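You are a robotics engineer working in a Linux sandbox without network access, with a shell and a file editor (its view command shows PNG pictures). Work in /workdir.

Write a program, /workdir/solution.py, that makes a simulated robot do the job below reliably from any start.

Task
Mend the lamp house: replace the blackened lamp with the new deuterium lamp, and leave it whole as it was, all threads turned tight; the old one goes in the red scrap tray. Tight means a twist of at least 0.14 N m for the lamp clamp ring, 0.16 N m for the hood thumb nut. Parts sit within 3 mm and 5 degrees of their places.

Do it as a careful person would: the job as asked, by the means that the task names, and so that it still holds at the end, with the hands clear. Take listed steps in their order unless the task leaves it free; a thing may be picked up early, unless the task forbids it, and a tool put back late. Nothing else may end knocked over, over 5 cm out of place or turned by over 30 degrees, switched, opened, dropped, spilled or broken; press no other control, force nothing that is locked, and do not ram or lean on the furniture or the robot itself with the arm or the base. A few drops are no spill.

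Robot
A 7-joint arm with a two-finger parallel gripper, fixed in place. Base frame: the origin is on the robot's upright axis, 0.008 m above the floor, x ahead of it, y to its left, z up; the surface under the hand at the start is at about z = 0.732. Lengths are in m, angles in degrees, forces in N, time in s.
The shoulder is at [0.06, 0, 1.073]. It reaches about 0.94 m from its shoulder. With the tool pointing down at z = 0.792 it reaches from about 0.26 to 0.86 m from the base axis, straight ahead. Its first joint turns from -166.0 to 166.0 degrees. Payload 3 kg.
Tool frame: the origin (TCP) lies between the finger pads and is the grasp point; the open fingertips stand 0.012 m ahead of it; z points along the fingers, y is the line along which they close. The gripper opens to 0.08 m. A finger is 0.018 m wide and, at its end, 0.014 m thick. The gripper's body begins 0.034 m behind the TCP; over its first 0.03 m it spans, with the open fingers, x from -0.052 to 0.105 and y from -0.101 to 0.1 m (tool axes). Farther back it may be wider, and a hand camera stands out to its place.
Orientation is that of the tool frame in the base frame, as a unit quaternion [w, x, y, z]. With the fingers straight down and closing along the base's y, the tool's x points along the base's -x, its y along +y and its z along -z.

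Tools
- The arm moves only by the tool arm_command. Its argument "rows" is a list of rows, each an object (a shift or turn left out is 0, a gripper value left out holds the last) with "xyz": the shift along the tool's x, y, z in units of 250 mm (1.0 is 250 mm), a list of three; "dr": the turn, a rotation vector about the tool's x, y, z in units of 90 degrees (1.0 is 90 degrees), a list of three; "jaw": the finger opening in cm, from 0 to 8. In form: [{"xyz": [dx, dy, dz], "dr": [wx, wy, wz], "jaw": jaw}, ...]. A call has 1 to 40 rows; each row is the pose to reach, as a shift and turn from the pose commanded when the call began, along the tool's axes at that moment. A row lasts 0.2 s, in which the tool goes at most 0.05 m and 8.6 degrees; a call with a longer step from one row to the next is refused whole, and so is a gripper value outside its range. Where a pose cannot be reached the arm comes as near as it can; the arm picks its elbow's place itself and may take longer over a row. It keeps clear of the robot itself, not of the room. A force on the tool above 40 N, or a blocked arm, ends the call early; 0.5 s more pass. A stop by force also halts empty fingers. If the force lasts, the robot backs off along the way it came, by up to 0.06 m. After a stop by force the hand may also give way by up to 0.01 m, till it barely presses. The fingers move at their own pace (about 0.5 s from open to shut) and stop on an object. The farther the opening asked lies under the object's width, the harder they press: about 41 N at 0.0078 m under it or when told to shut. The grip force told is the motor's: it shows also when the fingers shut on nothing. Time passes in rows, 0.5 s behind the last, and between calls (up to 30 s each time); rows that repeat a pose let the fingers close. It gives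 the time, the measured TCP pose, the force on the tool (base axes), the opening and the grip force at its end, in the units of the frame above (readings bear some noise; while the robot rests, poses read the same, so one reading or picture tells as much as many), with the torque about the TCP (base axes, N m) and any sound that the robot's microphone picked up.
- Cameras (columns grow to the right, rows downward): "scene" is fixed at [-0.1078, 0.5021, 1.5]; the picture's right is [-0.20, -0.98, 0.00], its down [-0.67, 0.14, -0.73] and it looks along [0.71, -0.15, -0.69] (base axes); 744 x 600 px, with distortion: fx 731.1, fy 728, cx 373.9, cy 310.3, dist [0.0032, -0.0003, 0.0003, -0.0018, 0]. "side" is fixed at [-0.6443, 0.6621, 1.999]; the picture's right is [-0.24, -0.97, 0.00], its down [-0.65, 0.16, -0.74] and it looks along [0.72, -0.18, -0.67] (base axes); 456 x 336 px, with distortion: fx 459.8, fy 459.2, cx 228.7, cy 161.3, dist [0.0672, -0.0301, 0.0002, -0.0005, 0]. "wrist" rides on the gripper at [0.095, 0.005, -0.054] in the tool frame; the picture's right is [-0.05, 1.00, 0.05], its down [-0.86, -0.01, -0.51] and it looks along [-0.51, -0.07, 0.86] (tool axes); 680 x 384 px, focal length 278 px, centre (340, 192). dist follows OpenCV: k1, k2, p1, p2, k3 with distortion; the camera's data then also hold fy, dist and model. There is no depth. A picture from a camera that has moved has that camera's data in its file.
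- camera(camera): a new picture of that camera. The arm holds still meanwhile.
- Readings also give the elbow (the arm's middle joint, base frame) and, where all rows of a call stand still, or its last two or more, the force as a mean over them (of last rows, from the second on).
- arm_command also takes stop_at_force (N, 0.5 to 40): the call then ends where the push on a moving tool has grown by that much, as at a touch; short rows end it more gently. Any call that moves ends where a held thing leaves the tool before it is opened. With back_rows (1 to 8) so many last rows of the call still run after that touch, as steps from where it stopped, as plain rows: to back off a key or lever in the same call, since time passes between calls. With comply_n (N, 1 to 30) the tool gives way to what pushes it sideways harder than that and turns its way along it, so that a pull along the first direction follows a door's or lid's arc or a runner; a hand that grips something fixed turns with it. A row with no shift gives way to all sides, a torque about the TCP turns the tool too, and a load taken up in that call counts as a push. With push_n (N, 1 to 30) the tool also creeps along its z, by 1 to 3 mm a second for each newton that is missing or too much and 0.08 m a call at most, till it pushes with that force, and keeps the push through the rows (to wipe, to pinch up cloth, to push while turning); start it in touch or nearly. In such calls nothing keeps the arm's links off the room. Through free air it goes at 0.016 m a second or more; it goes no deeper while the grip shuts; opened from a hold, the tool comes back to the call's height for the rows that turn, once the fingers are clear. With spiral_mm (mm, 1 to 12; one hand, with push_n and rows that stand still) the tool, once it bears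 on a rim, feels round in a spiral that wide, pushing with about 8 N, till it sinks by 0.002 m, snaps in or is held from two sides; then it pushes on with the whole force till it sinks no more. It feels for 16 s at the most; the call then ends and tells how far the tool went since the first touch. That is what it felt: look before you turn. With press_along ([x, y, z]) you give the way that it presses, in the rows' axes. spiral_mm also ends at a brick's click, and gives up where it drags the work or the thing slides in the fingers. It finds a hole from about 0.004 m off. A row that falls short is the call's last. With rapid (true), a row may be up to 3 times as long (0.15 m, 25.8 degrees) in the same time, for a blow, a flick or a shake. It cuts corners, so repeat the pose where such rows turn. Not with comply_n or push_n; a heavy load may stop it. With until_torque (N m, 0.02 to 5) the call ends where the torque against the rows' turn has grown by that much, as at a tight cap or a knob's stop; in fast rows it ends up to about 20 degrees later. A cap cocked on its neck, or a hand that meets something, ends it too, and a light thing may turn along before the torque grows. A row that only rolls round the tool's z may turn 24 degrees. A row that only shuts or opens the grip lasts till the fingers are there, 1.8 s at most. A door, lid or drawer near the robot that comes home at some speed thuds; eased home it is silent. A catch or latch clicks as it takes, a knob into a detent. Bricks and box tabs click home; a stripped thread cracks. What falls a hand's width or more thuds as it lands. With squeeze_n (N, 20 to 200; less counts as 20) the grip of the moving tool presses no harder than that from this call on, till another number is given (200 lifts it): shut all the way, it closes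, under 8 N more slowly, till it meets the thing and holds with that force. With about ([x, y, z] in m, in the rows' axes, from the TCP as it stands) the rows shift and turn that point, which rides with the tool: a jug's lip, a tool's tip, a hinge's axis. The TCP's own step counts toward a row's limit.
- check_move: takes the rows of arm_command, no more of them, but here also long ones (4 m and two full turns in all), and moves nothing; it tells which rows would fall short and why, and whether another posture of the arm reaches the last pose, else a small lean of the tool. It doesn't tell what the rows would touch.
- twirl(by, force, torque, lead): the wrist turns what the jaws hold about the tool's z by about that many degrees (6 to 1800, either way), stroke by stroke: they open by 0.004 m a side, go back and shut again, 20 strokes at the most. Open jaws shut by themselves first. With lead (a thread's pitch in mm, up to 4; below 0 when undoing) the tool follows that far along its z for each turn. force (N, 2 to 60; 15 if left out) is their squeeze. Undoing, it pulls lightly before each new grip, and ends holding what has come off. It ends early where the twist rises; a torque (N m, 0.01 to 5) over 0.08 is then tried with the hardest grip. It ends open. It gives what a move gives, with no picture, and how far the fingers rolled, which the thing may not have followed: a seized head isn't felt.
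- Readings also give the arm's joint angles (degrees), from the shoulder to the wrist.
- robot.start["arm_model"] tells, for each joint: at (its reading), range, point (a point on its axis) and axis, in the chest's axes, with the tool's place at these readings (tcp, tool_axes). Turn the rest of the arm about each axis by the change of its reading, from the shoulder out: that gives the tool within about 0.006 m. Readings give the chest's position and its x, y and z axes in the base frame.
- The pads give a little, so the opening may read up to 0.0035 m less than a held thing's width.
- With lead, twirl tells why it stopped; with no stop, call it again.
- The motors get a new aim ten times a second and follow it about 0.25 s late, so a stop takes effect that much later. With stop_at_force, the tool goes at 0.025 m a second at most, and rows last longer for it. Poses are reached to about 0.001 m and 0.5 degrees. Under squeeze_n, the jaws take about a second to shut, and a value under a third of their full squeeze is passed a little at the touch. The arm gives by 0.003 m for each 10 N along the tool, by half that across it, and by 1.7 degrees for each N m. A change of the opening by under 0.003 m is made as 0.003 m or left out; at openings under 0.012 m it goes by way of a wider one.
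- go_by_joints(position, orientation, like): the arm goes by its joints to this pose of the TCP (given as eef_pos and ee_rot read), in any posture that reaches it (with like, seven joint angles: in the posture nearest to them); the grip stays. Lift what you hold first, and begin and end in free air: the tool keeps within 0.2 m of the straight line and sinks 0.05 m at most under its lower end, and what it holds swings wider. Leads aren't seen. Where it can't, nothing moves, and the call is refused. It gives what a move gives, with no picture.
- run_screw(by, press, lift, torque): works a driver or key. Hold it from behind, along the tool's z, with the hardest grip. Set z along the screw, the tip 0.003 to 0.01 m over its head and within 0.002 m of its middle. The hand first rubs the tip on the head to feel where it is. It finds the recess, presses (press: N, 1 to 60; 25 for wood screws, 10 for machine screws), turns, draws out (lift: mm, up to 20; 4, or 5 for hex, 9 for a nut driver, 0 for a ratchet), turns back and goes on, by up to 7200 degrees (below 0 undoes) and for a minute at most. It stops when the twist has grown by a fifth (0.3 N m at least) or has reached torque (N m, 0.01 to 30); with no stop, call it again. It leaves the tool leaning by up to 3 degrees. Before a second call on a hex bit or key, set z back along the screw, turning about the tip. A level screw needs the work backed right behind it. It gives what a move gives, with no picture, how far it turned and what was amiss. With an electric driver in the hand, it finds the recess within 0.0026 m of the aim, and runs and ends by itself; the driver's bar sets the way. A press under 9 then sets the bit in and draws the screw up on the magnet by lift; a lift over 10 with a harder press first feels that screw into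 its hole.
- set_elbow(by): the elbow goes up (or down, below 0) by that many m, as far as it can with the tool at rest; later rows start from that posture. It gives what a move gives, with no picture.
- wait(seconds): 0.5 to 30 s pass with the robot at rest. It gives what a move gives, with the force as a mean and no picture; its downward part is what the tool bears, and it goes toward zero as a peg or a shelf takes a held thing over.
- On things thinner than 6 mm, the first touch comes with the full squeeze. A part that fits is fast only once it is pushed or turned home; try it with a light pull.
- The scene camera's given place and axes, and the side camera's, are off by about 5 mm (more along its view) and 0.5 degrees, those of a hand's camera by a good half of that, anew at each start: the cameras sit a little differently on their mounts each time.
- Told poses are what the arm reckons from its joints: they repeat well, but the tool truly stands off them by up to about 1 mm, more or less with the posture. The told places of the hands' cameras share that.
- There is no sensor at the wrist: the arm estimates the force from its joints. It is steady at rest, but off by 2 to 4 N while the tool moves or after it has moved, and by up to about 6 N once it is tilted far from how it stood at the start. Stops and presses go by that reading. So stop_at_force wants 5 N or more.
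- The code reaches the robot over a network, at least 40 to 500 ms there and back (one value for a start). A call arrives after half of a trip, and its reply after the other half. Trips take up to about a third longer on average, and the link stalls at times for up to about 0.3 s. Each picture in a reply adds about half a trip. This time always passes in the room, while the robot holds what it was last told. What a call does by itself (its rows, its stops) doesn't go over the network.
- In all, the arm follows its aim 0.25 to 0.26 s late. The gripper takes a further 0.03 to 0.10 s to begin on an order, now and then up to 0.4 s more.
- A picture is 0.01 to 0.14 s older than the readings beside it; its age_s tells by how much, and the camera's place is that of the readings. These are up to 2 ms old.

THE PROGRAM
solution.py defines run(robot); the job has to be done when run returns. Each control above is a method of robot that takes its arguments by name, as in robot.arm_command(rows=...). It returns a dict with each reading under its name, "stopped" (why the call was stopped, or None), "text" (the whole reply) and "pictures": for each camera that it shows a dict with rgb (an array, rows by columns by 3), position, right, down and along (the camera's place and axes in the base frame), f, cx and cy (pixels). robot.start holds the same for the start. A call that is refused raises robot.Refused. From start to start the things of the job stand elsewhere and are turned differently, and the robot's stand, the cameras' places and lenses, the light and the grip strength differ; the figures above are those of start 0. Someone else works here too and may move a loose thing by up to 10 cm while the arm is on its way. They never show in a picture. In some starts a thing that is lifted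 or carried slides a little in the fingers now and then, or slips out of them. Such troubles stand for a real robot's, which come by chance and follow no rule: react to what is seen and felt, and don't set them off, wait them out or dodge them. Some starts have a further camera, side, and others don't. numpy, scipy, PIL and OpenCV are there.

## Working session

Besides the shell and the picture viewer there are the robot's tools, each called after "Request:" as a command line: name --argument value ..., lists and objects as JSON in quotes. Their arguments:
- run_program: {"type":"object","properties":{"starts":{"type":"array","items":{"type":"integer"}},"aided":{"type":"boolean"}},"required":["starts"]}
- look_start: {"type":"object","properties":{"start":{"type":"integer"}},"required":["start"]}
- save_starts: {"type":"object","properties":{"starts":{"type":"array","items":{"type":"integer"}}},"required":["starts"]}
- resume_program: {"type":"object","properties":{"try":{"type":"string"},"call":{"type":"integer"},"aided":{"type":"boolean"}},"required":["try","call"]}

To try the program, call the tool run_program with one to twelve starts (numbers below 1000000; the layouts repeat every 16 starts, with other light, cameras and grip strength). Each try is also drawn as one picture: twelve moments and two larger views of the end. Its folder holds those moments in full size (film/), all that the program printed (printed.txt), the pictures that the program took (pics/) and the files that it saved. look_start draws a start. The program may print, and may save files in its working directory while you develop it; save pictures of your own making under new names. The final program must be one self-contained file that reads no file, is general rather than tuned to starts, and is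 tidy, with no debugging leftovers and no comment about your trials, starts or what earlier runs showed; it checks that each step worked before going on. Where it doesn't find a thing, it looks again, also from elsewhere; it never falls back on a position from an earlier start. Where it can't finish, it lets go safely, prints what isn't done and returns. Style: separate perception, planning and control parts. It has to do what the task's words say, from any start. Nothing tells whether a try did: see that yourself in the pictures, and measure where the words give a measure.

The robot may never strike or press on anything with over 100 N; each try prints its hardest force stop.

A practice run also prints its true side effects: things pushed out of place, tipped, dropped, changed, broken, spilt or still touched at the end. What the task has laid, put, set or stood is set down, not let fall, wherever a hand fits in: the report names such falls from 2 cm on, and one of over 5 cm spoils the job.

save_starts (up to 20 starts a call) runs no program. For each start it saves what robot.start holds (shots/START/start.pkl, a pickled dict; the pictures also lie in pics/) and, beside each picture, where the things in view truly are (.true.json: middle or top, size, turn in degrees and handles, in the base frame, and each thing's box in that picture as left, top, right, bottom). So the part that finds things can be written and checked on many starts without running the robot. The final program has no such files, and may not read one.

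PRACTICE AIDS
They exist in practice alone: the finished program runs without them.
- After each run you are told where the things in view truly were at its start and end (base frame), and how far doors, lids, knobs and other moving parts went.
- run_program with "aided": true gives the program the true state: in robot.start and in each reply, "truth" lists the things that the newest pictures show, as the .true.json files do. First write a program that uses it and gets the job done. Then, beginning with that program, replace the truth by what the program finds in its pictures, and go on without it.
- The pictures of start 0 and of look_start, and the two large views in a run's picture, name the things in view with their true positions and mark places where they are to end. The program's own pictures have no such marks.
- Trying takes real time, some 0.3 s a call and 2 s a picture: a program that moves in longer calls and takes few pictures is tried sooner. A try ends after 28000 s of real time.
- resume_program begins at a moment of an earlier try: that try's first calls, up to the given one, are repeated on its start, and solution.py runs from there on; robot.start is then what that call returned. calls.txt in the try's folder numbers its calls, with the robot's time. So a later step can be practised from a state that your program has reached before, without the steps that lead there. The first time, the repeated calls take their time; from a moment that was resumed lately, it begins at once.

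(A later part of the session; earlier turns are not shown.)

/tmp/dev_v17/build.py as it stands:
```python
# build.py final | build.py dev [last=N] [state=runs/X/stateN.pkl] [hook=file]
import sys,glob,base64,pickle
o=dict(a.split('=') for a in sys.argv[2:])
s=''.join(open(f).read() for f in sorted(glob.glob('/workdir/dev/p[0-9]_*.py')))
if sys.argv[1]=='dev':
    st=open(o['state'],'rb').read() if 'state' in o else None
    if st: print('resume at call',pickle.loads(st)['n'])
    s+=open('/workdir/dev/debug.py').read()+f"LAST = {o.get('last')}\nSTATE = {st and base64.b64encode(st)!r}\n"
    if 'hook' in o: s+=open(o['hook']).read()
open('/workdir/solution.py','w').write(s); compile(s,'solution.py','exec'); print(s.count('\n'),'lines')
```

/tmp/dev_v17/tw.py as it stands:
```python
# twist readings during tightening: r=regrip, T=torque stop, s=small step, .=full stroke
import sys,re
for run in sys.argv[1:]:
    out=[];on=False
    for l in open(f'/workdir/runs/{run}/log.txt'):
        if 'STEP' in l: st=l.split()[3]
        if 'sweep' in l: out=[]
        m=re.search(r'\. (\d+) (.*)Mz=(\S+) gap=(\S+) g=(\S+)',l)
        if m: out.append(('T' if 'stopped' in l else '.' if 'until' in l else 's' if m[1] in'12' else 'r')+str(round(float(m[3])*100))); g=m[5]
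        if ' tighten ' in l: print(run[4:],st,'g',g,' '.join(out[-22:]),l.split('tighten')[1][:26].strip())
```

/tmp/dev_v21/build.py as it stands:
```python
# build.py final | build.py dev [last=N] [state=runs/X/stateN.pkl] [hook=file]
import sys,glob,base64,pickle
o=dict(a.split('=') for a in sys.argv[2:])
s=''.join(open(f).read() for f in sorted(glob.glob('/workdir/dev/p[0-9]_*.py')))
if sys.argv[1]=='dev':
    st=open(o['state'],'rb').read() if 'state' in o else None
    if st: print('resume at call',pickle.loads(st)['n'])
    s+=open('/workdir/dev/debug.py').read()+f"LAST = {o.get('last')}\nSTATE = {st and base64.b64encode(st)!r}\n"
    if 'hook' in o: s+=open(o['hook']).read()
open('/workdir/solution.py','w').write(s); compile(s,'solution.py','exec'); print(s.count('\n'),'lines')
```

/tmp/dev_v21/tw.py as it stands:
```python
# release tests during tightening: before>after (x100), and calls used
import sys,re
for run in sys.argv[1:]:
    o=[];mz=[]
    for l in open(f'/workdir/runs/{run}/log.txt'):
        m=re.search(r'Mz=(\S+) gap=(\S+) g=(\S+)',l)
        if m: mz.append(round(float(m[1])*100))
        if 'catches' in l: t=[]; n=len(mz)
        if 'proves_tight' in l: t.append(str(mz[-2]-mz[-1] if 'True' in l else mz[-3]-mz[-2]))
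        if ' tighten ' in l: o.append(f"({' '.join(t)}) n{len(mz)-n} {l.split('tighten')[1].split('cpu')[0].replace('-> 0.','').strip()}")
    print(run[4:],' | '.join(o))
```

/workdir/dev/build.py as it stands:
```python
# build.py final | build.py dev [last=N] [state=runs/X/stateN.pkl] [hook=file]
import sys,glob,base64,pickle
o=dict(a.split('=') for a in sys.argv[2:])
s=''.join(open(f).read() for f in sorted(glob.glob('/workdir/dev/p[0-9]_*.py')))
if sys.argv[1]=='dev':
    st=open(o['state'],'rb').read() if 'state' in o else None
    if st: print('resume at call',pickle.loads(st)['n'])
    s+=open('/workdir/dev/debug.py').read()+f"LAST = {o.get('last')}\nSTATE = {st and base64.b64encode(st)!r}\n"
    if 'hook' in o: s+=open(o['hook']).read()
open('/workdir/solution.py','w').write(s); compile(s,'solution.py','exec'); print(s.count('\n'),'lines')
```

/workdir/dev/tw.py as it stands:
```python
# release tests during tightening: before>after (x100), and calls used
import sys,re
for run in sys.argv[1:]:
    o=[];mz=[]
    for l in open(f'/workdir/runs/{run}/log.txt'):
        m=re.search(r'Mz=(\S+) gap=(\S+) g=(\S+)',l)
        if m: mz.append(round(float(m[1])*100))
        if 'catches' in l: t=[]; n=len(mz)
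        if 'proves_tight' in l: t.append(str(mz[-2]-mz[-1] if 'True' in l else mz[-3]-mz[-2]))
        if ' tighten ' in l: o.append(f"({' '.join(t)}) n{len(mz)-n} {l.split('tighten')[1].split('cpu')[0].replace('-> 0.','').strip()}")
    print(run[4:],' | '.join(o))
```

```bash
cd /workdir && cat dev/p6_job.py; cat dev/debug.py
```

```text
# =============================================================================
# The job
# =============================================================================


class Job:
    def __init__(self, robot):
        self.arm = Arm(robot)
        self.sight = Sight(robot, self.arm)
        self.plan = Planner(self.sight, self.arm)
        self.chosen = self.arm.pose

    def steps(self):
        covers = ["left nut", "right nut", "hood", "heat shield", "clamp ring"]
        return [("find the lamp house, the tray and the new lamp", self.survey),
                *[(f"take off the {name}", partial(self.take_off, name)) for name in covers],
                ("put the old lamp in the scrap tray", self.scrap),
                *[(f"fit the {name}", partial(self.put_on, name)) for name in ["new lamp", *covers[::-1]]],
                ("check the result", self.check)]

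    def run(self):
        steps = self.steps()
        while steps and self.attempt(steps[0][1]):
            steps.pop(0)
        self.attempt(self.stand_clear)
        print("Not done: " + "; ".join(text for text, _ in steps) if steps else "The lamp house is mended.")

    def attempt(self, step):
        """Do the step, beginning it anew after each mishap; whether it got done."""
        troubles, trouble = Counter(), Mishap()
        self.plan.failed.clear()
        while troubles[str(trouble)] < trouble.times:
            try:
                self.free_hand()
                if isinstance(trouble, Moved):
                    self.find_house_again()
                step()
                return True
            except Exception as error:
                print(f"Trouble: {error}.")
                trouble = error if isinstance(error, Mishap) else Mishap(type(error).__name__)
                troubles[str(trouble)] += 1
                if isinstance(trouble, Slip):
                    self.sight.lose(trouble.part)
                else:
                    self.plan.failed.append(self.chosen)
        return False

    # Moving and looking

    def travel(self, goal):
        self.arm.follow(self.plan.route(goal))

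    def rise(self):
        """Draw the hand and its load out into free air; whether they got there."""
        arm = self.arm
        goal = self.plan.hover(arm.aim, arm.gap, arm.held, least=0)
        return length(goal.p - arm.aim.p) == 0 or not arm.ease(goal, force=PULL)

    def look_from(self, tool):
        self.travel(tool)
        return self.sight.picture()

    def pictures_round(self, near):
        for tool in self.plan.lookouts(near):
            yield self.look_from(tool)
            yield self.sight.picture("scene")

    def stand_clear(self):
        bearing, out, _, spin, _ = to_polar(self.arm.aim)
        self.travel(from_polar(bearing, min(out, 0.45), self.sight.level + 0.3, spin, 0))

    def survey(self):
        sight = self.sight
        sight.things.clear()
        overview = sight.picture("scene")
        if not any(map(sight.find_house, itertools.chain([overview], self.pictures_round(self.arm.pose.p)))):
            raise Mishap("the lamp house is nowhere to be seen")
        views = [self.look_from(self.plan.viewpoint(sight.things["base"].pose.p, height, spin))
                 for height, spin in ((0.27, 0), (0.19, -85), (0.19, 5), (0.19, 95), (0.19, 185))]
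        if sight.measure_house(views) < SEEN:
            raise Mishap("the lamp house does not look as it should")
        sight.take_stock(overview, views)
        sight.measure_parts(views, *self.feel_heights())
        self.find_lost()

    def feel_heights(self):
        """The true heights of the table and of the hood, which is touched on either side of a nut."""
        nut = self.sight.seated("left nut")
        spin = min((spin_for(nut.pose.p, side * nut.pose.R[:, 1]) for side in (-1, 1)),
                   key=lambda spin: abs(spin - np.mean(SPINS)))
        self.arm.open(0.04)
        level = self.feel(self.plan.spots(0.03)[0], spin, 0.022)
        return level, self.feel(nut.pose.p + (level - self.sight.level) * UP, spin, 0.009)

    def feel(self, point, spin, doubt):
        """The height at which the fingertips meet the surface that is seen at this point."""
        arm, tool = self.arm, tool_pose(point + FINGERTIP * UP, spin)
        self.chosen = tool
        self.travel(tool.shifted(0.045 * UP))
        if arm.ease(tool.shifted(doubt * UP)) or not arm.ease(tool.shifted(-(doubt + 0.003) * UP), 0.0015):
            raise Mishap("a surface is not felt where it is seen")
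        height = arm.pose.p[2] - FINGERTIP
        arm.shift(0.04 * UP)
        return height

    def find_house_again(self):
        views = self.pictures_round(self.sight.things["base"].pose.p)
        if not any(self.sight.follow_house(view, afar=True) for view in views):
            raise Moved("the lamp house is nowhere to be seen")

    def find_lost(self):
        for thing in list(self.sight.lost.values()):
            self.sight.note(self.look_for(thing).turned_like(thing))

    def look_for(self, thing):
        """Search the table, and then what stands on it, from one place after another."""
        tried = []
        for view in self.pictures_round(thing.middle):
            for guess in self.sight.guesses(view, thing):
                if all(length(guess.middle - place) > 0.01 for place in tried):
                    tried.append(guess.middle)
                    if found := self.inspect(guess):
                        return found
        raise Mishap(f"the {thing.name} is nowhere to be seen")

    def inspect(self, guess):
        """Look at a place closely from two sides; the thing that is there, or None."""
        spin = np.clip(spin_of(self.arm.aim), *SPINS)
        height = guess.top - self.sight.level + 0.05
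        return self.sight.identify([self.look_from(self.plan.viewpoint(guess.middle, height, spin))
                                    for spin in (spin, spin + (100 if spin < 90 else -100))], guess)

    def locate(self, name, viewpoint):
        """The thing as it is seen now, from this pose or, failing that, from elsewhere."""
        view = self.look_from(viewpoint)
        self.sight.refresh(view)
        self.sight.check(view, name)
        self.find_lost()
        return self.sight.things[name]

    def approach(self, name, choose):
        """Hover over a thing until it is seen where it is taken to be; the tool pose chosen for it."""
        sight, arm = self.sight, self.arm
        for _ in range(5):
            self.find_lost()
            if not (tool := choose(sight.things[name])):
                raise Mishap(f"the hand cannot work at the {name}")
            self.chosen = tool
            view = self.look_from(self.plan.hover(tool, arm.gap if arm.held else 0.08, arm.held, least=0.035))
            if arm.held:
                sight.follow_grip(view)
            sight.check(view, name)
            sight.refresh(view)
            if name in sight.things and (better := choose(sight.things[name])) and is_near(better, tool, 0.004, 6):
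                return better
        raise Mishap(f"the {name} is not seen clearly")

    # Taking and putting

    def take_hold(self, name, target):
        """Close the fingers on the part, in a grasp that suits the target if there is one."""
        arm = self.arm
        tool = self.approach(name, lambda thing: self.plan.grasp(thing, target))
        thing, way = self.sight.things[name], way_out(tool)
        arm.move(tool.shifted((arm.aim.p - tool.p) @ way * way))
        arm.open(opening_for(thing, tool))
        if arm.ease(tool) and length(arm.pose.p - tool.p) > 0.002:
            raise Mishap(f"something is in the way of the fingers at the {name}")
        arm.shut(PARTS[name].squeeze)
        if abs(arm.gap - width_of(thing, tool)) > 0.005:
            raise Mishap(f"the fingers have not caught the {name}")
        return thing

    def pick(self, name, target=None):
        """Take the part, off its thread if it is on one, and lift it clear."""
        sight, arm = self.sight, self.arm
        thing = self.take_hold(name, target)
        if PARTS[name].thread and sight.in_house(thing):
            foot = Strokes(arm, thing, self.plan.leeway(thing)).undo()
            thing = thing.at(Pose(at_height(arm.pose.p, foot), thing.pose.R))
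        arm.held = gripped(thing, arm.pose)
        del sight.things[name]
        sight.learn_grip(sight.picture())
        self.lift()
        sight.follow_grip(sight.picture())

    def lift(self):
        """Raise the held part into free air. If it sticks, leave it where it was."""
        start, part = self.arm.aim, self.arm.load
        if not self.rise():
            self.arm.ease(start)
            self.let_go(part)
            raise Mishap(f"the {part.name} is stuck")

    def fetch(self, name, target):
        """Get the part into the hand, in a grasp with which it can be put at the target."""
        for _ in range(7):
            self.find_lost()
            self.pick(name, target())
            if self.plan.placing(self.arm.held, target()):
                return
            self.park()
        raise Mishap(f"the {name} cannot be turned the right way")

    def carry_to(self, name, target):
        """Bring the held part over the named thing; the tool pose that puts it at the target."""
        return self.approach(name, lambda _: self.plan.placing(self.arm.held, target()))

    def withdraw(self):
        """Loosen the grip, draw the hand out into free air, and open it wide."""
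        if self.arm.gripping or self.arm.held:
            self.arm.open(min(0.08, self.arm.gap + 0.013))
        if not self.rise():
            raise Mishap("the hand is caught on its way up")
        self.arm.open(0.08)

    def let_go(self, thing):
        """Leave the held part, which will then stand as given."""
        self.sight.note(thing)
        self.withdraw()

    def park(self):
        """Set the held part down at a free place on the table, or else on whatever is below it."""
        sight, arm, plan = self.sight, self.arm, self.plan
        for _ in range(5):
            if not (tool := plan.parking(arm.held)):
                break
            self.chosen = tool
            view = self.look_from(plan.hover(tool, arm.gap, arm.held))
            sight.refresh(view)
            if sight.follow_grip(view) or plan.clearance(tool.shifted(0.007 * UP), arm.gap, arm.held) < 0:
                continue
            if arm.land(tool) < 0.01:
                self.let_go(arm.load.settled(sight.level))
                return
            plan.failed.append(tool)
            arm.shift(0.02 * UP)
        arm.land(arm.aim.shifted((sight.level - arm.load.bottom) * UP))
        part = arm.load
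        self.let_go(part)
        sight.lose(part)
        raise Mishap(f"there is no place for the {part.name} on the table")

    def free_hand(self):
        """Leave the hand empty and in free air, whatever it was doing."""
        if self.arm.held:
            self.lift()
            self.park()
        elif self.arm.gap < 0.075 or self.plan.clearance(self.arm.aim, 0.08) < FREE / 2:
            self.withdraw()

    def entry(self, name):
        """Where the part comes to rest when it is lowered into the house."""
        part, thread = self.sight.seated(name), PARTS[name].thread
        return part.pose.shifted((thread.top - PARTS[name].seat[2]) * part.scale * UP) if thread else part.pose

    def landings(self, name, play):
        """Lower the held part into the house, at its place and then round it; pause whenever it gets down."""
        arm = self.arm
        tool = self.carry_to("base", partial(self.entry, name))
        rings = [turn("z", yaw)[:, 0] * radius for radius in (0.0015, 0.003) for yaw in range(0, 360, 60)]
        for goal in [tool, *map(tool.shifted, rings)]:
            arm.move(Pose(at_height(goal.p, arm.aim.p[2]), goal.R))
            if abs(arm.land(goal)) < play:
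                yield
            arm.shift(0.004 * UP)
        raise Mishap(f"the {name} does not go home")

    def set_in(self, name):
        next(self.landings(name, 0.0022))
        self.let_go(self.sight.seated(name).turned_like(self.arm.load))

    def screw_on(self, name):
        sight, arm = self.sight, self.arm
        for _ in self.landings(name, 0.0035):
            strokes = Strokes(arm, arm.held.at(self.entry(name)), self.plan.leeway(arm.held))
            if strokes.catches():
                break
        arm.held = None
        sight.note(sight.seated(name))
        foot = strokes.tighten()
        self.withdraw()
        if foot > sight.things[name].pose.p[2] + 0.003:
            raise Mishap(f"the {name} is tight before it is home")

    # The steps

    def take_off(self, name):
        self.find_lost()
        if not self.sight.is_aside(self.sight.things[name]):
            self.pick(name)
            self.park()

    def tray_floor(self):
        return self.sight.things["tray"].pose.shifted(TRAY_FLOOR * UP)

    def scrap(self):
        sight, arm = self.sight, self.arm
        self.find_lost()
        if sight.in_tray(sight.things["old lamp"]) and not self.plan.grasp(sight.things["old lamp"]):
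            return
        self.fetch("old lamp", self.tray_floor)
        if abs(arm.land(self.carry_to("tray", self.tray_floor))) > 0.008:
            raise Mishap("the old lamp does not come to rest in the tray")
        self.let_go(arm.load)
        if not sight.in_tray(self.locate("old lamp", self.plan.hover(arm.aim, 0.08, least=0.01))):
            raise Mishap("the old lamp is not seen in the tray")

    def put_on(self, name):
        self.fetch(name, partial(self.entry, name))
        if PARTS[name].thread:
            self.screw_on(name)
        else:
            self.set_in(name)
        if not self.sight.in_house(self.locate(name, self.plan.hover(self.arm.aim, 0.08, least=0.01))):
            raise Mishap(f"the {name} is not seen in its seat")

    def check(self):
        sight = self.sight
        self.find_lost()
        if not sight.in_tray(self.locate("old lamp", self.plan.viewpoint(sight.things["tray"].pose.p, 0.15, 0))):
            self.scrap()
        for name in ("left nut", "right nut"):
            if not sight.in_house(self.locate(name, self.plan.viewpoint(sight.things["base"].pose.p, 0.19, 0))):
                self.put_on(name)


def run(robot):
    Job(robot).run()


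# ---------------------------------------------------------------- development only
import pickle, time, base64, traceback
def _f(v, n=1): return '[' + ' '.join(f'{a:.{n}f}' for a in v) + ']'
_L = {'n': 0, 'clock': 0, 'job': None}
_logf = open('log.txt', 'w')
def _log(*a): print(f"[{_L['n']} t={_L['clock']:.0f}]", *a, file=_logf, flush=True)
def _d(t):
    if isinstance(t, Thing): return f"{t.name}@{_f(t.pose.p * 1e3)} yaw={t.pose.yaw:.1f} tilt={t.pose.tilt:.1f}"
    if isinstance(t, Pose): return f"{_f(t.p * 1e3)} spin={spin_of(t):.0f} tilt={tilt_of(t):.0f}"
    if isinstance(t, (list, tuple)): return '(' + ', '.join(_d(x) for x in t[:4]) + ')'
    if isinstance(t, float): return f"{t:.4f}"
    return '' if isinstance(t, View) or callable(t) else str(t)
def _trace(cls, *names):
    for n in names:
        def w(self, *a, _o=getattr(cls, n), _n=n, **k):
            t = time.process_time()
            try: r = _o(self, *a, **k)
            except Mishap as m:
                _log(' ', _n, *map(_d, a), 'MISHAP', m); raise
            _log(' ', _n, *map(_d, a), '->', _d(r), f'cpu={time.process_time() - t:.1f}') if not (_n == 'follow_grip' and not r or _n == 'follow_house' and r) else 0; return r
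        setattr(cls, n, w)
_read = Arm.read
def _read2(self, r):
    _read(self, r); _L['clock'] = r['clock']; _L['reply'] = r; _L['n'] += 1
Arm.read = _read2
_send = Arm.send
def _send2(self, steps, **o):
    a0 = self.aim
    try: _send(self, steps, **o)
    except Mishap as m:
        if not isinstance(m, Slip): _log('   TEXT', _L['reply']['text'].replace('\n', ' | '), 'FROM', _d(a0), 'STEPS', *map(_d, steps))
        raise
    finally:
        r = _L['reply']
        _log('    .', len(steps), {k: v for k, v in o.items() if k != 'rapid'} or '', _d(self.pose), 'e=' + _f((self.pose.p - self.aim.p) * 1e3), 'F=' + _f(r['wrist_force']), f"Mz={self.twist} gap={self.gap * 1e3:.1f} g={r['grip_force']}", (self.stopped or '')[:70], _f(r['joint angles'], 0) if abs(tilt_of(self.pose)) > 5 else '')
Arm.send = _send2
_re = Arm.raise_elbow
def _re2(self):
    n, j = _L['n'], self.joints; _re(self)
    if n != _L['n']: _log('    ELBOW', _f(j, 0), '->', _f(self.joints, 0), 'e=' + _f((self.pose.p - self.aim.p) * 1e3))
Arm.raise_elbow = _re2
_pic = Sight.picture
def _pic2(self, camera='wrist'):
    rb = self.robot
    class _R:
        def camera(_, **k):
            _L['cam'] = rb.camera(**k); return _L['cam']
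    self.robot = _R()
    try: v = _pic(self, camera)
    finally: self.robot = rb
    _L['n'] += 1; T = _L['cam'].get('truth') or []
    if isinstance(T, dict): T = T.get('things') or [t for x in T.values() if isinstance(x, (list, dict)) for t in (x['things'] if isinstance(x, dict) else x)]
    _CTX.append(dict(n=_L['n'], camera=camera, pose=(self.arm.pose.p, self.arm.pose.R), hand=(v.hand.pose.p, v.hand.pose.R), gap=self.arm.gap, held=self.arm.held and _pack(self.arm.held), things=[_pack(t) for t in self.things.values()], lost=[_pack(t) for t in self.lost.values()], mounts={k: m.copy() for k, m in self.mounts.items()}, level=self.level, truth=T, table=self.table if len(_CTX) % 10 == 9 else None))
    pickle.dump(_CTX, open('ctx.pkl', 'wb'))
    mine = [*self.things.values(), *([self.arm.load] if self.arm.held else [])]; out = []
    for t in T:
        key = _NAMES.get(t.get('name')); c = [m for m in mine if key and m.name.endswith(key)]
        if c and 'centre' in t and key != 'hood':
            m = min(c, key=lambda m: length(m.middle - t['centre'])); e = (np.array(t['centre']) - m.middle) * 1e3
            if length(e) > 2.5 or abs(t.get('tilt', 0) - m.pose.tilt) > 2.5 or (self.arm.held and m.name == self.arm.held.name): out.append(f"{m.name}:true-est={_f(e, 0)} tilt {t.get('tilt')}/{m.pose.tilt:.0f}")
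    _log('    PIC', len(_CTX) - 1, camera, *out); return v
_CTX = []
_NAMES = {'hood thumb nut': 'nut', 'lamp hood': 'hood', 'new deuterium lamp': 'new lamp', 'blackened lamp': 'old lamp', 'lamp clamp ring': 'ring', 'heat shield': 'shield', 'lamp heat shield': 'shield'}
Sight.picture = _pic2
_bf = best_fit
def best_fit(views, guesses, freedom, others, **o):
    guesses = list(guesses); r = _bf(views, guesses, freedom, others, **o); who = traceback.extract_stack(limit=2)[0].name
    if r[1] is not None and who != 'finds': _log('     fit', who, f'{r[0]:.2f}', r[1].name, 'd=' + _f((r[1].pose.p - guesses[0].pose.p) * 1e3), _f(to_rotvec(r[1].pose.R @ guesses[0].pose.R.T)))
    return r
_trace(Job, 'take_hold', 'park', 'set_in', 'feel', 'look_for', 'inspect', 'approach', 'pick')
_trace(Arm, 'land'); _trace(Strokes, 'undo', 'tighten', 'catches', 'proves_tight'); _trace(Planner, 'grasp', 'parking', 'leeway')
_trace(Sight, 'finds', 'follow_grip', 'follow_house', 'measure_house', 'measure_parts', 'lose', 'find_house')
SHAPES = {k: v for k, v in list(globals().items()) if isinstance(v, Shape)}
def _pack(t): return (t.name, [k for k, v in SHAPES.items() if v is t.shape][0], t.pose.p.tolist(), t.pose.R.tolist(), float(t.scale))
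def _unpack(t): return Thing(t[0], SHAPES[t[1]], Pose(t[2], t[3]), t[4])
_steps = Job.steps
def _steps2(self):
    S = self.sight; first = 0
    if STATE:
        d = pickle.loads(base64.b64decode(STATE)); first = d['i']; _L['n'] = d['n']
        S.mounts = {k: np.array(v) for k, v in d['mounts'].items()}; S.level = d['level']; S.table = np.array(d['table']); self.arm.aim = Pose(*d['aim'])
        for t in d['things']: S.note(_unpack(t))
    else: _L['n'] = 0
    seen = set()
    def wrap_step(i, text, fn):
        def g():
            _log('STEP', i, text)
            if i not in seen:
                seen.add(i); print(f"{i}@{_L['n']}/{_L['clock']:.0f}s", end=' ')
                pickle.dump(dict(i=i, n=_L['n'], mounts={k: v.tolist() for k, v in S.mounts.items()}, level=float(S.level), table=np.round(S.table, 5).tolist(), aim=(self.arm.aim.p.tolist(), self.arm.aim.R.tolist()), things=[_pack(t) for t in S.things.values()]), open(f'state{i}.pkl', 'wb'))
                if i == 1: _log('mount', _f(S.mounts['wrist'][:3] * 1e3), _f(S.mounts['wrist'][3:], 2), S.level, S.things['base'].scale, *map(_d, S.things.values()))
                HOOK(self, i)
            try: fn()
            except Exception as e:
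                if not isinstance(e, Mishap): print(traceback.format_exc()[-700:]); _log(traceback.format_exc())
                raise
        return text, g
    return [wrap_step(i, *s) for i, s in enumerate(_steps(self))][first:LAST]
Job.steps = _steps2
def HOOK(job, i): pass
```

```bash
cd /workdir; ls runs | tail -15; cat dev/scan.py; cat dev/lg.sh
```

```text
019_start8
019_start9
020_start7
021_start17
021_start19
021_start20
021_start22
021_start23
021_start24
021_start27
021_start28
021_start29
021_start30
021_start34
021_start7
# oddities in logs
import sys,re,glob,numpy as np
for d in sorted(glob.glob(f'/workdir/runs/{sys.argv[1]}_*')):
    o=[];st=0;lands=[];lo={}
    for l in open(d+'/log.txt'):
        n=l[1:].split()[0] if l[0]=='[' else ''
        if ' STEP ' in l:
            if len(lands)>1: o.append(f's{st} lands {lands}')
            st=l.split()[3]; lands=[]
        m=re.search(r'fit (\w+) (\S+) (.*?) d=\[(.*?)\]',l)
        if m:
            dd=np.linalg.norm([float(x) for x in m[4].split()])
            if m[1] in('track','follow_house','on_seat','learn_grip','measure_house','find_house','align_scene','find_leaflet'):
                if float(m[2])<(.6 if m[1]=='learn_grip' else .68): o.append(f'{n}:{m[1]} {m[3]} {m[2]}')
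            if m[1]=='track' and dd>6 or m[1]=='follow_house' and dd>2.5: o.append(f'{n}:{m[1]} {m[3]} d{dd:.0f}')
        m=re.search(r' land .*-> (\S+)',l)
        if m:
            lands.append(round(float(m[1])*1e3,1))
            if abs(lands[-1])>2 and len(lands)==1: o.append(f'{n}:s{st} land {lands[-1]}')
        if re.search(r' (lose|follow_grip) ',l): o.append(f'{n}:s{st} '+' '.join(l.split()[2:5]).split('@')[0].replace(' -> True','').replace(' ->',''))
        if 'MISHAP' in l and (not o or l.split('MISHAP')[1].strip() not in o[-1]): o.append(f'{n}:'+l.split('MISHAP')[1].strip())
    print(d.split('_start')[1],'|',' | '.join(o))
#!/bin/bash
# lg.sh run from to  (line numbers): compact log
sed -n "$2,$3p" /workdir/runs/$1/log.txt | sed -E "s/ cpu=0\.[0-9]//; s/\{'stop_at_force': 6\}/E/; s/stopped in row ([0-9]+): the force on the tool changed.*/TOUCH\1/; s/ t=[0-9]+\]/]/; s/ +/ /g; s/ tilt=-?0( |$)/ /; s/ g=0\.[0-9]//" | cut -c1-${4:-170}
```

View /workdir/start0/pics/000_scene.png

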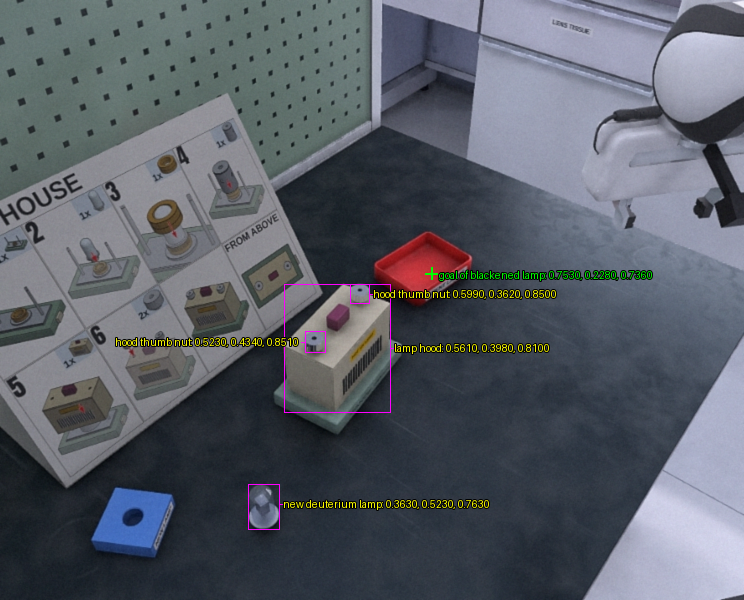

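```bash
cd /workdir && python3 dev/build.py dev
```

```text
2045 lines
```

Request:
run_program --starts '[96,97,98,101,105,106,111,112,114,117,121,127]' --aided true

```text
start 96: the program ran to its end; ended at 1113 s after 506 calls; force stops 0; side effects: none; picture: runs/022_start96/film.png
truly, at the start (base frame, m): new deuterium lamp middle [0.363, 0.523, 0.763], turned -155.0 degrees; lamp hood middle [0.561, 0.398, 0.81], turned -44.0 degrees; hood thumb nut middle [0.523, 0.434, 0.851], turned 19.0 degrees; hood thumb nut middle [0.599, 0.362, 0.85], turned 131.0 degrees; red scrap tray top [0.753, 0.228, 0.736], turned -58.0 degrees
truly, at the end (base frame, m): new deuterium lamp middle [0.559, 0.401, 0.798], turned -178.0 degrees; lamp hood middle [0.56, 0.401, 0.81], turned -44.0 degrees; hood thumb nut middle [0.522, 0.437, 0.849], turned 170.0 degrees; hood thumb nut middle [0.597, 0.364, 0.849], turned 44.0 degrees; blackened lamp middle [0.755, 0.227, 0.767], turned -68.0 degrees; red scrap tray top [0.754, 0.228, 0.736], turned -58.0 degrees; lamp house base middle [0.562, 0.398, 0.789], turned -44.0 degrees
0@0/0s 1@25/51s 2@62/135s 3@103/232s 4@119/261s 5@136/290s 6@254/487s 7@272/516s 8@291/547s 9@379/736s 10@398/769s 11@417/803s 12@458/954s 13@499/1102s The lamp house is mended.

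start 97: the program ran to its end; ended at 1102 s after 524 calls; force stops 0; side effects: none; picture: runs/022_start97/film.png
truly, at the start (base frame, m): new deuterium lamp middle [0.365, 0.611, 0.772], turned 130.0 degrees; lamp hood middle [0.573, 0.519, 0.818], turned -52.0 degrees; hood thumb nut middle [0.541, 0.561, 0.858], turned -52.0 degrees; hood thumb nut middle [0.605, 0.477, 0.858], turned 43.0 degrees; red scrap tray top [0.777, 0.349, 0.744], turned -54.0 degrees; lamp house base middle [0.575, 0.516, 0.798], turned -52.0 degrees
truly, at the end (base frame, m): new deuterium lamp middle [0.573, 0.517, 0.807], turned 98.0 degrees; lamp hood middle [0.573, 0.517, 0.818], turned -52.0 degrees; hood thumb nut middle [0.54, 0.559, 0.858], turned -143.0 degrees; hood thumb nut middle [0.605, 0.475, 0.858], turned -55.0 degrees; blackened lamp middle [0.778, 0.348, 0.776], turned -65.0 degrees; red scrap tray top [0.778, 0.349, 0.744], turned -54.0 degrees; lamp house base middle [0.574, 0.514, 0.798], turned -52.0 degrees
0@0/0s 1@24/52s 2@62/139s 3@99/228s 4@115/260s 5@131/288s 6@252/506s 7@270/535s 8@291/570s 9@402/786s 10@421/820s 11@440/854s 12@474/967s 13@517/1091s The lamp house is mended.

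start 98: the program ran to its end; ended at 1138 s after 524 calls; force stops 0; side effects: none; picture: runs/022_start98/film.png
truly, at the start (base frame, m): new deuterium lamp middle [0.39, 0.463, 0.748], turned 123.0 degrees; lamp hood middle [0.607, 0.44, 0.812], turned -39.0 degrees; hood thumb nut middle [0.565, 0.474, 0.852], turned -39.0 degrees; hood thumb nut middle [0.649, 0.407, 0.852], turned -39.0 degrees; red scrap tray top [0.838, 0.281, 0.736], turned -49.0 degrees
truly, at the end (base frame, m): new deuterium lamp middle [0.605, 0.438, 0.801], turned 78.0 degrees; lamp hood middle [0.606, 0.438, 0.812], turned -40.0 degrees; hood thumb nut middle [0.564, 0.473, 0.852], turned -117.0 degrees; hood thumb nut middle [0.646, 0.404, 0.852], turned -51.0 degrees; blackened lamp middle [0.837, 0.283, 0.769], turned -29.0 degrees; red scrap tray top [0.838, 0.281, 0.736], turned -49.0 degrees; lamp house base middle [0.608, 0.436, 0.791], turned -40.0 degrees; lamp holder middle [0.451, 0.548, 0.744], turned -36.0 degrees
0@0/0s 1@25/51s 2@69/154s 3@113/257s 4@129/287s 5@145/315s 6@251/490s 7@269/518s 8@323/609s 9@401/771s 10@420/803s 11@439/837s 12@478/981s 13@517/1127s The lamp house is mended.

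start 101: the program ran to its end; ended at 964 s after 475 calls; force stops 0; side effects: none; picture: runs/022_start101/film.png
truly, at the start (base frame, m): new deuterium lamp middle [0.533, 0.424, 0.778], turned -82.0 degrees; lamp hood middle [0.628, 0.098, 0.824], turned -74.0 degrees; hood thumb nut middle [0.614, 0.148, 0.864], turned -74.0 degrees; hood thumb nut middle [0.642, 0.047, 0.865], turned 50.0 degrees; red scrap tray top [0.744, -0.222, 0.75], turned -92.0 degrees; lamp house base middle [0.629, 0.094, 0.804], turned -74.0 degrees
truly, at the end (base frame, m): new deuterium lamp middle [0.628, 0.098, 0.813], turned -115.0 degrees; lamp hood middle [0.629, 0.098, 0.824], turned -74.0 degrees; hood thumb nut middle [0.614, 0.149, 0.864], turned 60.0 degrees; hood thumb nut middle [0.643, 0.048, 0.864], turned 68.0 degrees; blackened lamp middle [0.744, -0.221, 0.782], turned -103.0 degrees; red scrap tray top [0.744, -0.223, 0.75], turned -92.0 degrees; lamp house base middle [0.629, 0.095, 0.804], turned -74.0 degrees; lamp holder middle [0.599, 0.33, 0.758], turned -29.0 degrees; leaflet middle [0.815, 0.245, 0.876], turned -85.0 degrees
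0@0/0s 1@24/45s 2@62/129s 3@96/203s 4@112/230s 5@129/258s 6@229/415s 7@247/442s 8@268/474s 9@347/635s 10@366/665s 11@385/696s 12@420/813s 13@468/954s The lamp house is mended.

start 105: the program ran to its end; ended at 999 s after 478 calls; force stops 0; side effects: none; picture: runs/022_start105/film.png
truly, at the start (base frame, m): new deuterium lamp middle [0.224, 0.829, 0.782], turned 177.0 degrees; lamp hood middle [0.385, 0.557, 0.829], turned -13.0 degrees; hood thumb nut middle [0.333, 0.569, 0.87], turned 114.0 degrees; hood thumb nut middle [0.438, 0.544, 0.871], turned 148.0 degrees; red scrap tray top [0.67, 0.466, 0.753], turned -18.0 degrees
truly, at the end (base frame, m): new deuterium lamp middle [0.386, 0.556, 0.818], turned 125.0 degrees; lamp hood middle [0.386, 0.556, 0.829], turned -13.0 degrees; hood thumb nut middle [0.334, 0.568, 0.87], turned 2.0 degrees; hood thumb nut middle [0.439, 0.543, 0.87], turned -37.0 degrees; blackened lamp middle [0.671, 0.467, 0.785], turned -38.0 degrees; red scrap tray top [0.67, 0.467, 0.753], turned -18.0 degrees; lamp house base middle [0.39, 0.555, 0.808], turned -13.0 degrees
0@0/0s 1@25/50s 2@68/150s 3@105/234s 4@122/263s 5@138/290s 6@229/427s 7@247/456s 8@266/488s 9@339/629s 10@358/659s 11@377/692s 12@424/844s 13@471/989s The lamp house is mended.

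start 106: the program ran to its end; ended at 1089 s after 511 calls; force stops 0; side effects: none; picture: runs/022_start106/film.png
truly, at the start (base frame, m): new deuterium lamp middle [0.306, 0.635, 0.766], turned 18.0 degrees; lamp hood middle [0.523, 0.505, 0.811], turned -65.0 degrees; hood thumb nut middle [0.502, 0.552, 0.85], turned -65.0 degrees; hood thumb nut middle [0.545, 0.458, 0.85], turned -65.0 degrees; red scrap tray top [0.749, 0.276, 0.739], turned -43.0 degrees
truly, at the end (base frame, m): new deuterium lamp middle [0.521, 0.504, 0.8], turned -6.0 degrees; lamp hood middle [0.521, 0.503, 0.811], turned -64.0 degrees; hood thumb nut middle [0.499, 0.55, 0.85], turned -169.0 degrees; hood thumb nut middle [0.544, 0.457, 0.85], turned 123.0 degrees; blackened lamp middle [0.749, 0.277, 0.77], turned -93.0 degrees; red scrap tray top [0.75, 0.276, 0.739], turned -43.0 degrees; lamp house base middle [0.523, 0.5, 0.792], turned -64.0 degrees; lamp holder middle [0.384, 0.655, 0.746], turned -52.0 degrees
0@0/0s 1@33/63s 2@73/157s 3@113/250s 4@129/278s 5@145/305s 6@258/494s 7@277/524s 8@296/556s 9@390/750s 10@409/781s 11@428/814s 12@464/942s 13@503/1077s The lamp house is mended.

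start 111: the program ran to its end; ended at 1018 s after 529 calls; force stops 0; side effects: none; picture: runs/022_start111/film.png
truly, at the start (base frame, m): new deuterium lamp middle [0.262, 0.775, 0.769], turned -75.0 degrees; lamp hood middle [0.408, 0.655, 0.814], turned -37.0 degrees; hood thumb nut middle [0.368, 0.685, 0.853], turned 78.0 degrees; hood thumb nut middle [0.449, 0.624, 0.852], turned 66.0 degrees; red scrap tray top [0.672, 0.567, 0.743], turned -50.0 degrees; lamp house base middle [0.411, 0.653, 0.794], turned -37.0 degrees
truly, at the end (base frame, m): new deuterium lamp middle [0.409, 0.655, 0.803], turned -42.0 degrees; lamp hood middle [0.409, 0.655, 0.814], turned -37.0 degrees; hood thumb nut middle [0.368, 0.685, 0.852], turned 63.0 degrees; hood thumb nut middle [0.449, 0.624, 0.852], turned 46.0 degrees; blackened lamp middle [0.674, 0.567, 0.773], turned -19.0 degrees; red scrap tray top [0.672, 0.568, 0.743], turned -50.0 degrees; lamp house base middle [0.411, 0.652, 0.794], turned -37.0 degrees
0@0/0s 1@24/47s 2@58/118s 3@95/200s 4@111/227s 5@127/253s 6@245/423s 7@263/452s 8@282/481s 9@379/652s 10@398/682s 11@417/713s 12@478/868s 13@522/1008s The lamp house is mended.

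start 112: the program ran to its end; ended at 1111 s after 532 calls; force stops 0; side effects: none; picture: runs/022_start112/film.png
truly, at the start (base frame, m): new deuterium lamp middle [0.363, 0.523, 0.763], turned -155.0 degrees; lamp hood middle [0.561, 0.398, 0.81], turned -44.0 degrees; hood thumb nut middle [0.523, 0.434, 0.851], turned 19.0 degrees; hood thumb nut middle [0.599, 0.362, 0.85], turned 131.0 degrees; red scrap tray top [0.753, 0.228, 0.736], turned -58.0 degrees
truly, at the end (base frame, m): new deuterium lamp middle [0.56, 0.399, 0.798], turned -178.0 degrees; lamp hood middle [0.56, 0.399, 0.81], turned -44.0 degrees; hood thumb nut middle [0.522, 0.435, 0.849], turned 158.0 degrees; hood thumb nut middle [0.598, 0.362, 0.849], turned 50.0 degrees; blackened lamp middle [0.753, 0.229, 0.767], turned -69.0 degrees; red scrap tray top [0.753, 0.228, 0.736], turned -58.0 degrees; lamp house base middle [0.562, 0.397, 0.789], turned -44.0 degrees
0@0/0s 1@23/46s 2@61/129s 3@102/222s 4@118/249s 5@135/277s 6@262/480s 7@280/508s 8@299/537s 9@393/727s 10@412/757s 11@431/790s 12@477/948s 13@525/1102s The lamp house is mended.

start 114: the program ran to its end; ended at 1235 s after 563 calls; force stops 0; side effects: none; picture: runs/022_start114/film.png
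truly, at the start (base frame, m): new deuterium lamp middle [0.39, 0.463, 0.748], turned 123.0 degrees; lamp hood middle [0.607, 0.44, 0.812], turned -39.0 degrees; hood thumb nut middle [0.565, 0.474, 0.852], turned -39.0 degrees; hood thumb nut middle [0.649, 0.407, 0.852], turned -39.0 degrees; red scrap tray top [0.838, 0.281, 0.736], turned -49.0 degrees
truly, at the end (base frame, m): new deuterium lamp middle [0.607, 0.439, 0.801], turned 79.0 degrees; lamp hood middle [0.607, 0.439, 0.812], turned -39.0 degrees; hood thumb nut middle [0.565, 0.473, 0.852], turned -135.0 degrees; hood thumb nut middle [0.648, 0.405, 0.852], turned -51.0 degrees; blackened lamp middle [0.84, 0.281, 0.769], turned -29.0 degrees; red scrap tray top [0.839, 0.281, 0.736], turned -49.0 degrees; lamp house base middle [0.609, 0.436, 0.791], turned -39.0 degrees; lamp holder middle [0.452, 0.548, 0.744], turned -36.0 degrees
0@0/0s 1@25/54s 2@68/160s 3@113/271s 4@129/302s 5@145/332s 6@257/518s 7@275/550s 8@329/648s 9@422/832s 10@442/867s 11@462/905s 12@517/1072s 13@555/1222s The lamp house is mended.

start 117: the program ran to its end; ended at 1044 s after 514 calls; force stops 0; side effects: none; picture: runs/022_start117/film.png
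truly, at the start (base frame, m): new deuterium lamp middle [0.533, 0.424, 0.778], turned -82.0 degrees; lamp hood middle [0.628, 0.098, 0.824], turned -74.0 degrees; hood thumb nut middle [0.614, 0.148, 0.864], turned -74.0 degrees; hood thumb nut middle [0.642, 0.047, 0.865], turned 50.0 degrees; red scrap tray top [0.744, -0.222, 0.75], turned -92.0 degrees; lamp holder middle [0.599, 0.33, 0.758], turned -29.0 degrees
truly, at the end (base frame, m): new deuterium lamp middle [0.627, 0.099, 0.813], turned -116.0 degrees; lamp hood middle [0.628, 0.098, 0.824], turned -74.0 degrees; hood thumb nut middle [0.613, 0.149, 0.864], turned -78.0 degrees; hood thumb nut middle [0.642, 0.048, 0.864], turned 72.0 degrees; blackened lamp middle [0.744, -0.221, 0.782], turned -103.0 degrees; red scrap tray top [0.744, -0.223, 0.75], turned -92.0 degrees; lamp house base middle [0.628, 0.095, 0.804], turned -74.0 degrees; lamp holder middle [0.599, 0.33, 0.758], turned -29.0 degrees; leaflet middle [0.815, 0.245, 0.876], turned -85.0 degrees
0@0/0s 1@33/65s 2@71/153s 3@105/229s 4@122/259s 5@139/288s 6@239/454s 7@257/482s 8@278/516s 9@379/701s 10@398/734s 11@418/767s 12@462/900s 13@507/1033s The lamp house is mended.

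start 121: the program ran to its end; ended at 1041 s after 524 calls; force stops 0; side effects: none; picture: runs/022_start121/film.png
truly, at the start (base frame, m): new deuterium lamp middle [0.223, 0.829, 0.782], turned 177.0 degrees; lamp hood middle [0.385, 0.557, 0.829], turned -13.0 degrees; hood thumb nut middle [0.333, 0.569, 0.87], turned 114.0 degrees; hood thumb nut middle [0.438, 0.544, 0.871], turned 148.0 degrees; red scrap tray top [0.67, 0.466, 0.753], turned -18.0 degrees
truly, at the end (base frame, m): new deuterium lamp middle [0.386, 0.557, 0.818], turned -146.0 degrees; lamp hood middle [0.385, 0.557, 0.829], turned -13.0 degrees; hood thumb nut middle [0.333, 0.569, 0.87], turned 81.0 degrees; hood thumb nut middle [0.438, 0.544, 0.87], turned -30.0 degrees; blackened lamp middle [0.671, 0.468, 0.785], turned -38.0 degrees; red scrap tray top [0.67, 0.467, 0.753], turned -18.0 degrees; lamp house base middle [0.389, 0.556, 0.808], turned -13.0 degrees
0@0/0s 1@25/45s Trouble: the left nut slipped out of the fingers.
2@89/163s 3@126/245s 4@142/272s 5@158/297s 6@249/424s 7@267/450s 8@328/565s 9@399/694s 10@419/725s 11@438/755s 12@477/896s 13@516/1030s The lamp house is mended.

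start 127: the program ran to its end; ended at 1003 s after 508 calls; force stops 0; side effects: none; picture: runs/022_start127/film.png
truly, at the start (base frame, m): new deuterium lamp middle [0.262, 0.775, 0.769], turned -75.0 degrees; lamp hood middle [0.408, 0.655, 0.814], turned -37.0 degrees; hood thumb nut middle [0.368, 0.685, 0.853], turned 78.0 degrees; hood thumb nut middle [0.449, 0.624, 0.852], turned 66.0 degrees; red scrap tray top [0.672, 0.567, 0.743], turned -50.0 degrees; lamp house base middle [0.411, 0.653, 0.794], turned -37.0 degrees; red scrap tray middle [0.672, 0.567, 0.753], turned -50.0 degrees
truly, at the end (base frame, m): new deuterium lamp middle [0.409, 0.655, 0.803], turned -42.0 degrees; lamp hood middle [0.409, 0.655, 0.814], turned -37.0 degrees; hood thumb nut middle [0.368, 0.685, 0.852], turned 171.0 degrees; hood thumb nut middle [0.449, 0.625, 0.852], turned 78.0 degrees; blackened lamp middle [0.673, 0.568, 0.773], turned 0.0 degrees; red scrap tray top [0.672, 0.568, 0.743], turned -50.0 degrees; lamp house base middle [0.411, 0.653, 0.794], turned -37.0 degrees
0@0/0s 1@25/47s 2@60/125s 3@97/210s 4@113/237s 5@129/262s 6@248/440s 7@266/468s 8@287/498s 9@389/676s 10@408/706s 11@427/736s 12@464/866s 13@500/992s The lamp house is mended.
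```

```bash
cd /workdir && python3 dev/scan.py 022; python3 dev/tw.py runs/022_* 2>&1 | tail -14
```

```text
101 | 268:on_seat new lamp 0.63 | s12 lands [1.0, 1.2]
105 | 254:learn_grip new lamp 0.59 | 266:on_seat new lamp 0.62
106 | 14:s0 lose new lamp | 27:on_seat new lamp 0.00 | 298:track clamp ring 0.01 | 298:track clamp ring d26 | 298:s8 lose clamp ring
111 | 256:track tray 0.60
112 | 282:track holder d8 | 393:follow_house base d3
114 | 252:track left nut d7 | 290:s7 land -2.3 | s7 lands [-2.3, -0.9, 0.1] | 425:track left nut d7
117 | 12:s0 lose tray | 278:on_seat new lamp 0.64
121 | 58:s1 follow_grip | 59:the left nut slipped out of the fingers | 59:s1 lose left nut | 258:s6 follow_grip | 270:track new lamp 0.12 | 270:track new lamp d11 | 270:s7 lose new lamp
127 | 108:track new lamp 0.65 | 108:track new lamp d7 | 259:track tray 0.59 | 268:track new lamp d6 | 287:on_seat new lamp 0.63
96 | 379:follow_house base 0.51
97 | 101:track new lamp d7 | 291:on_seat new lamp 0.67
98 | 140:track new lamp d6 | s7 lands [-0.7, -0.3, -0.1]
Traceback (most recent call last):
  File "/workdir/dev/tw.py", line 5, in <module>
    for l in open(f'/workdir/runs/{run}/log.txt'):
             ~~~~^^^^^^^^^^^^^^^^^^^^^^^^^^^^^^^^
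FileNotFoundError: [Errno 2] No such file or directory: '/workdir/runs/runs/022_start101/log.txt'
```

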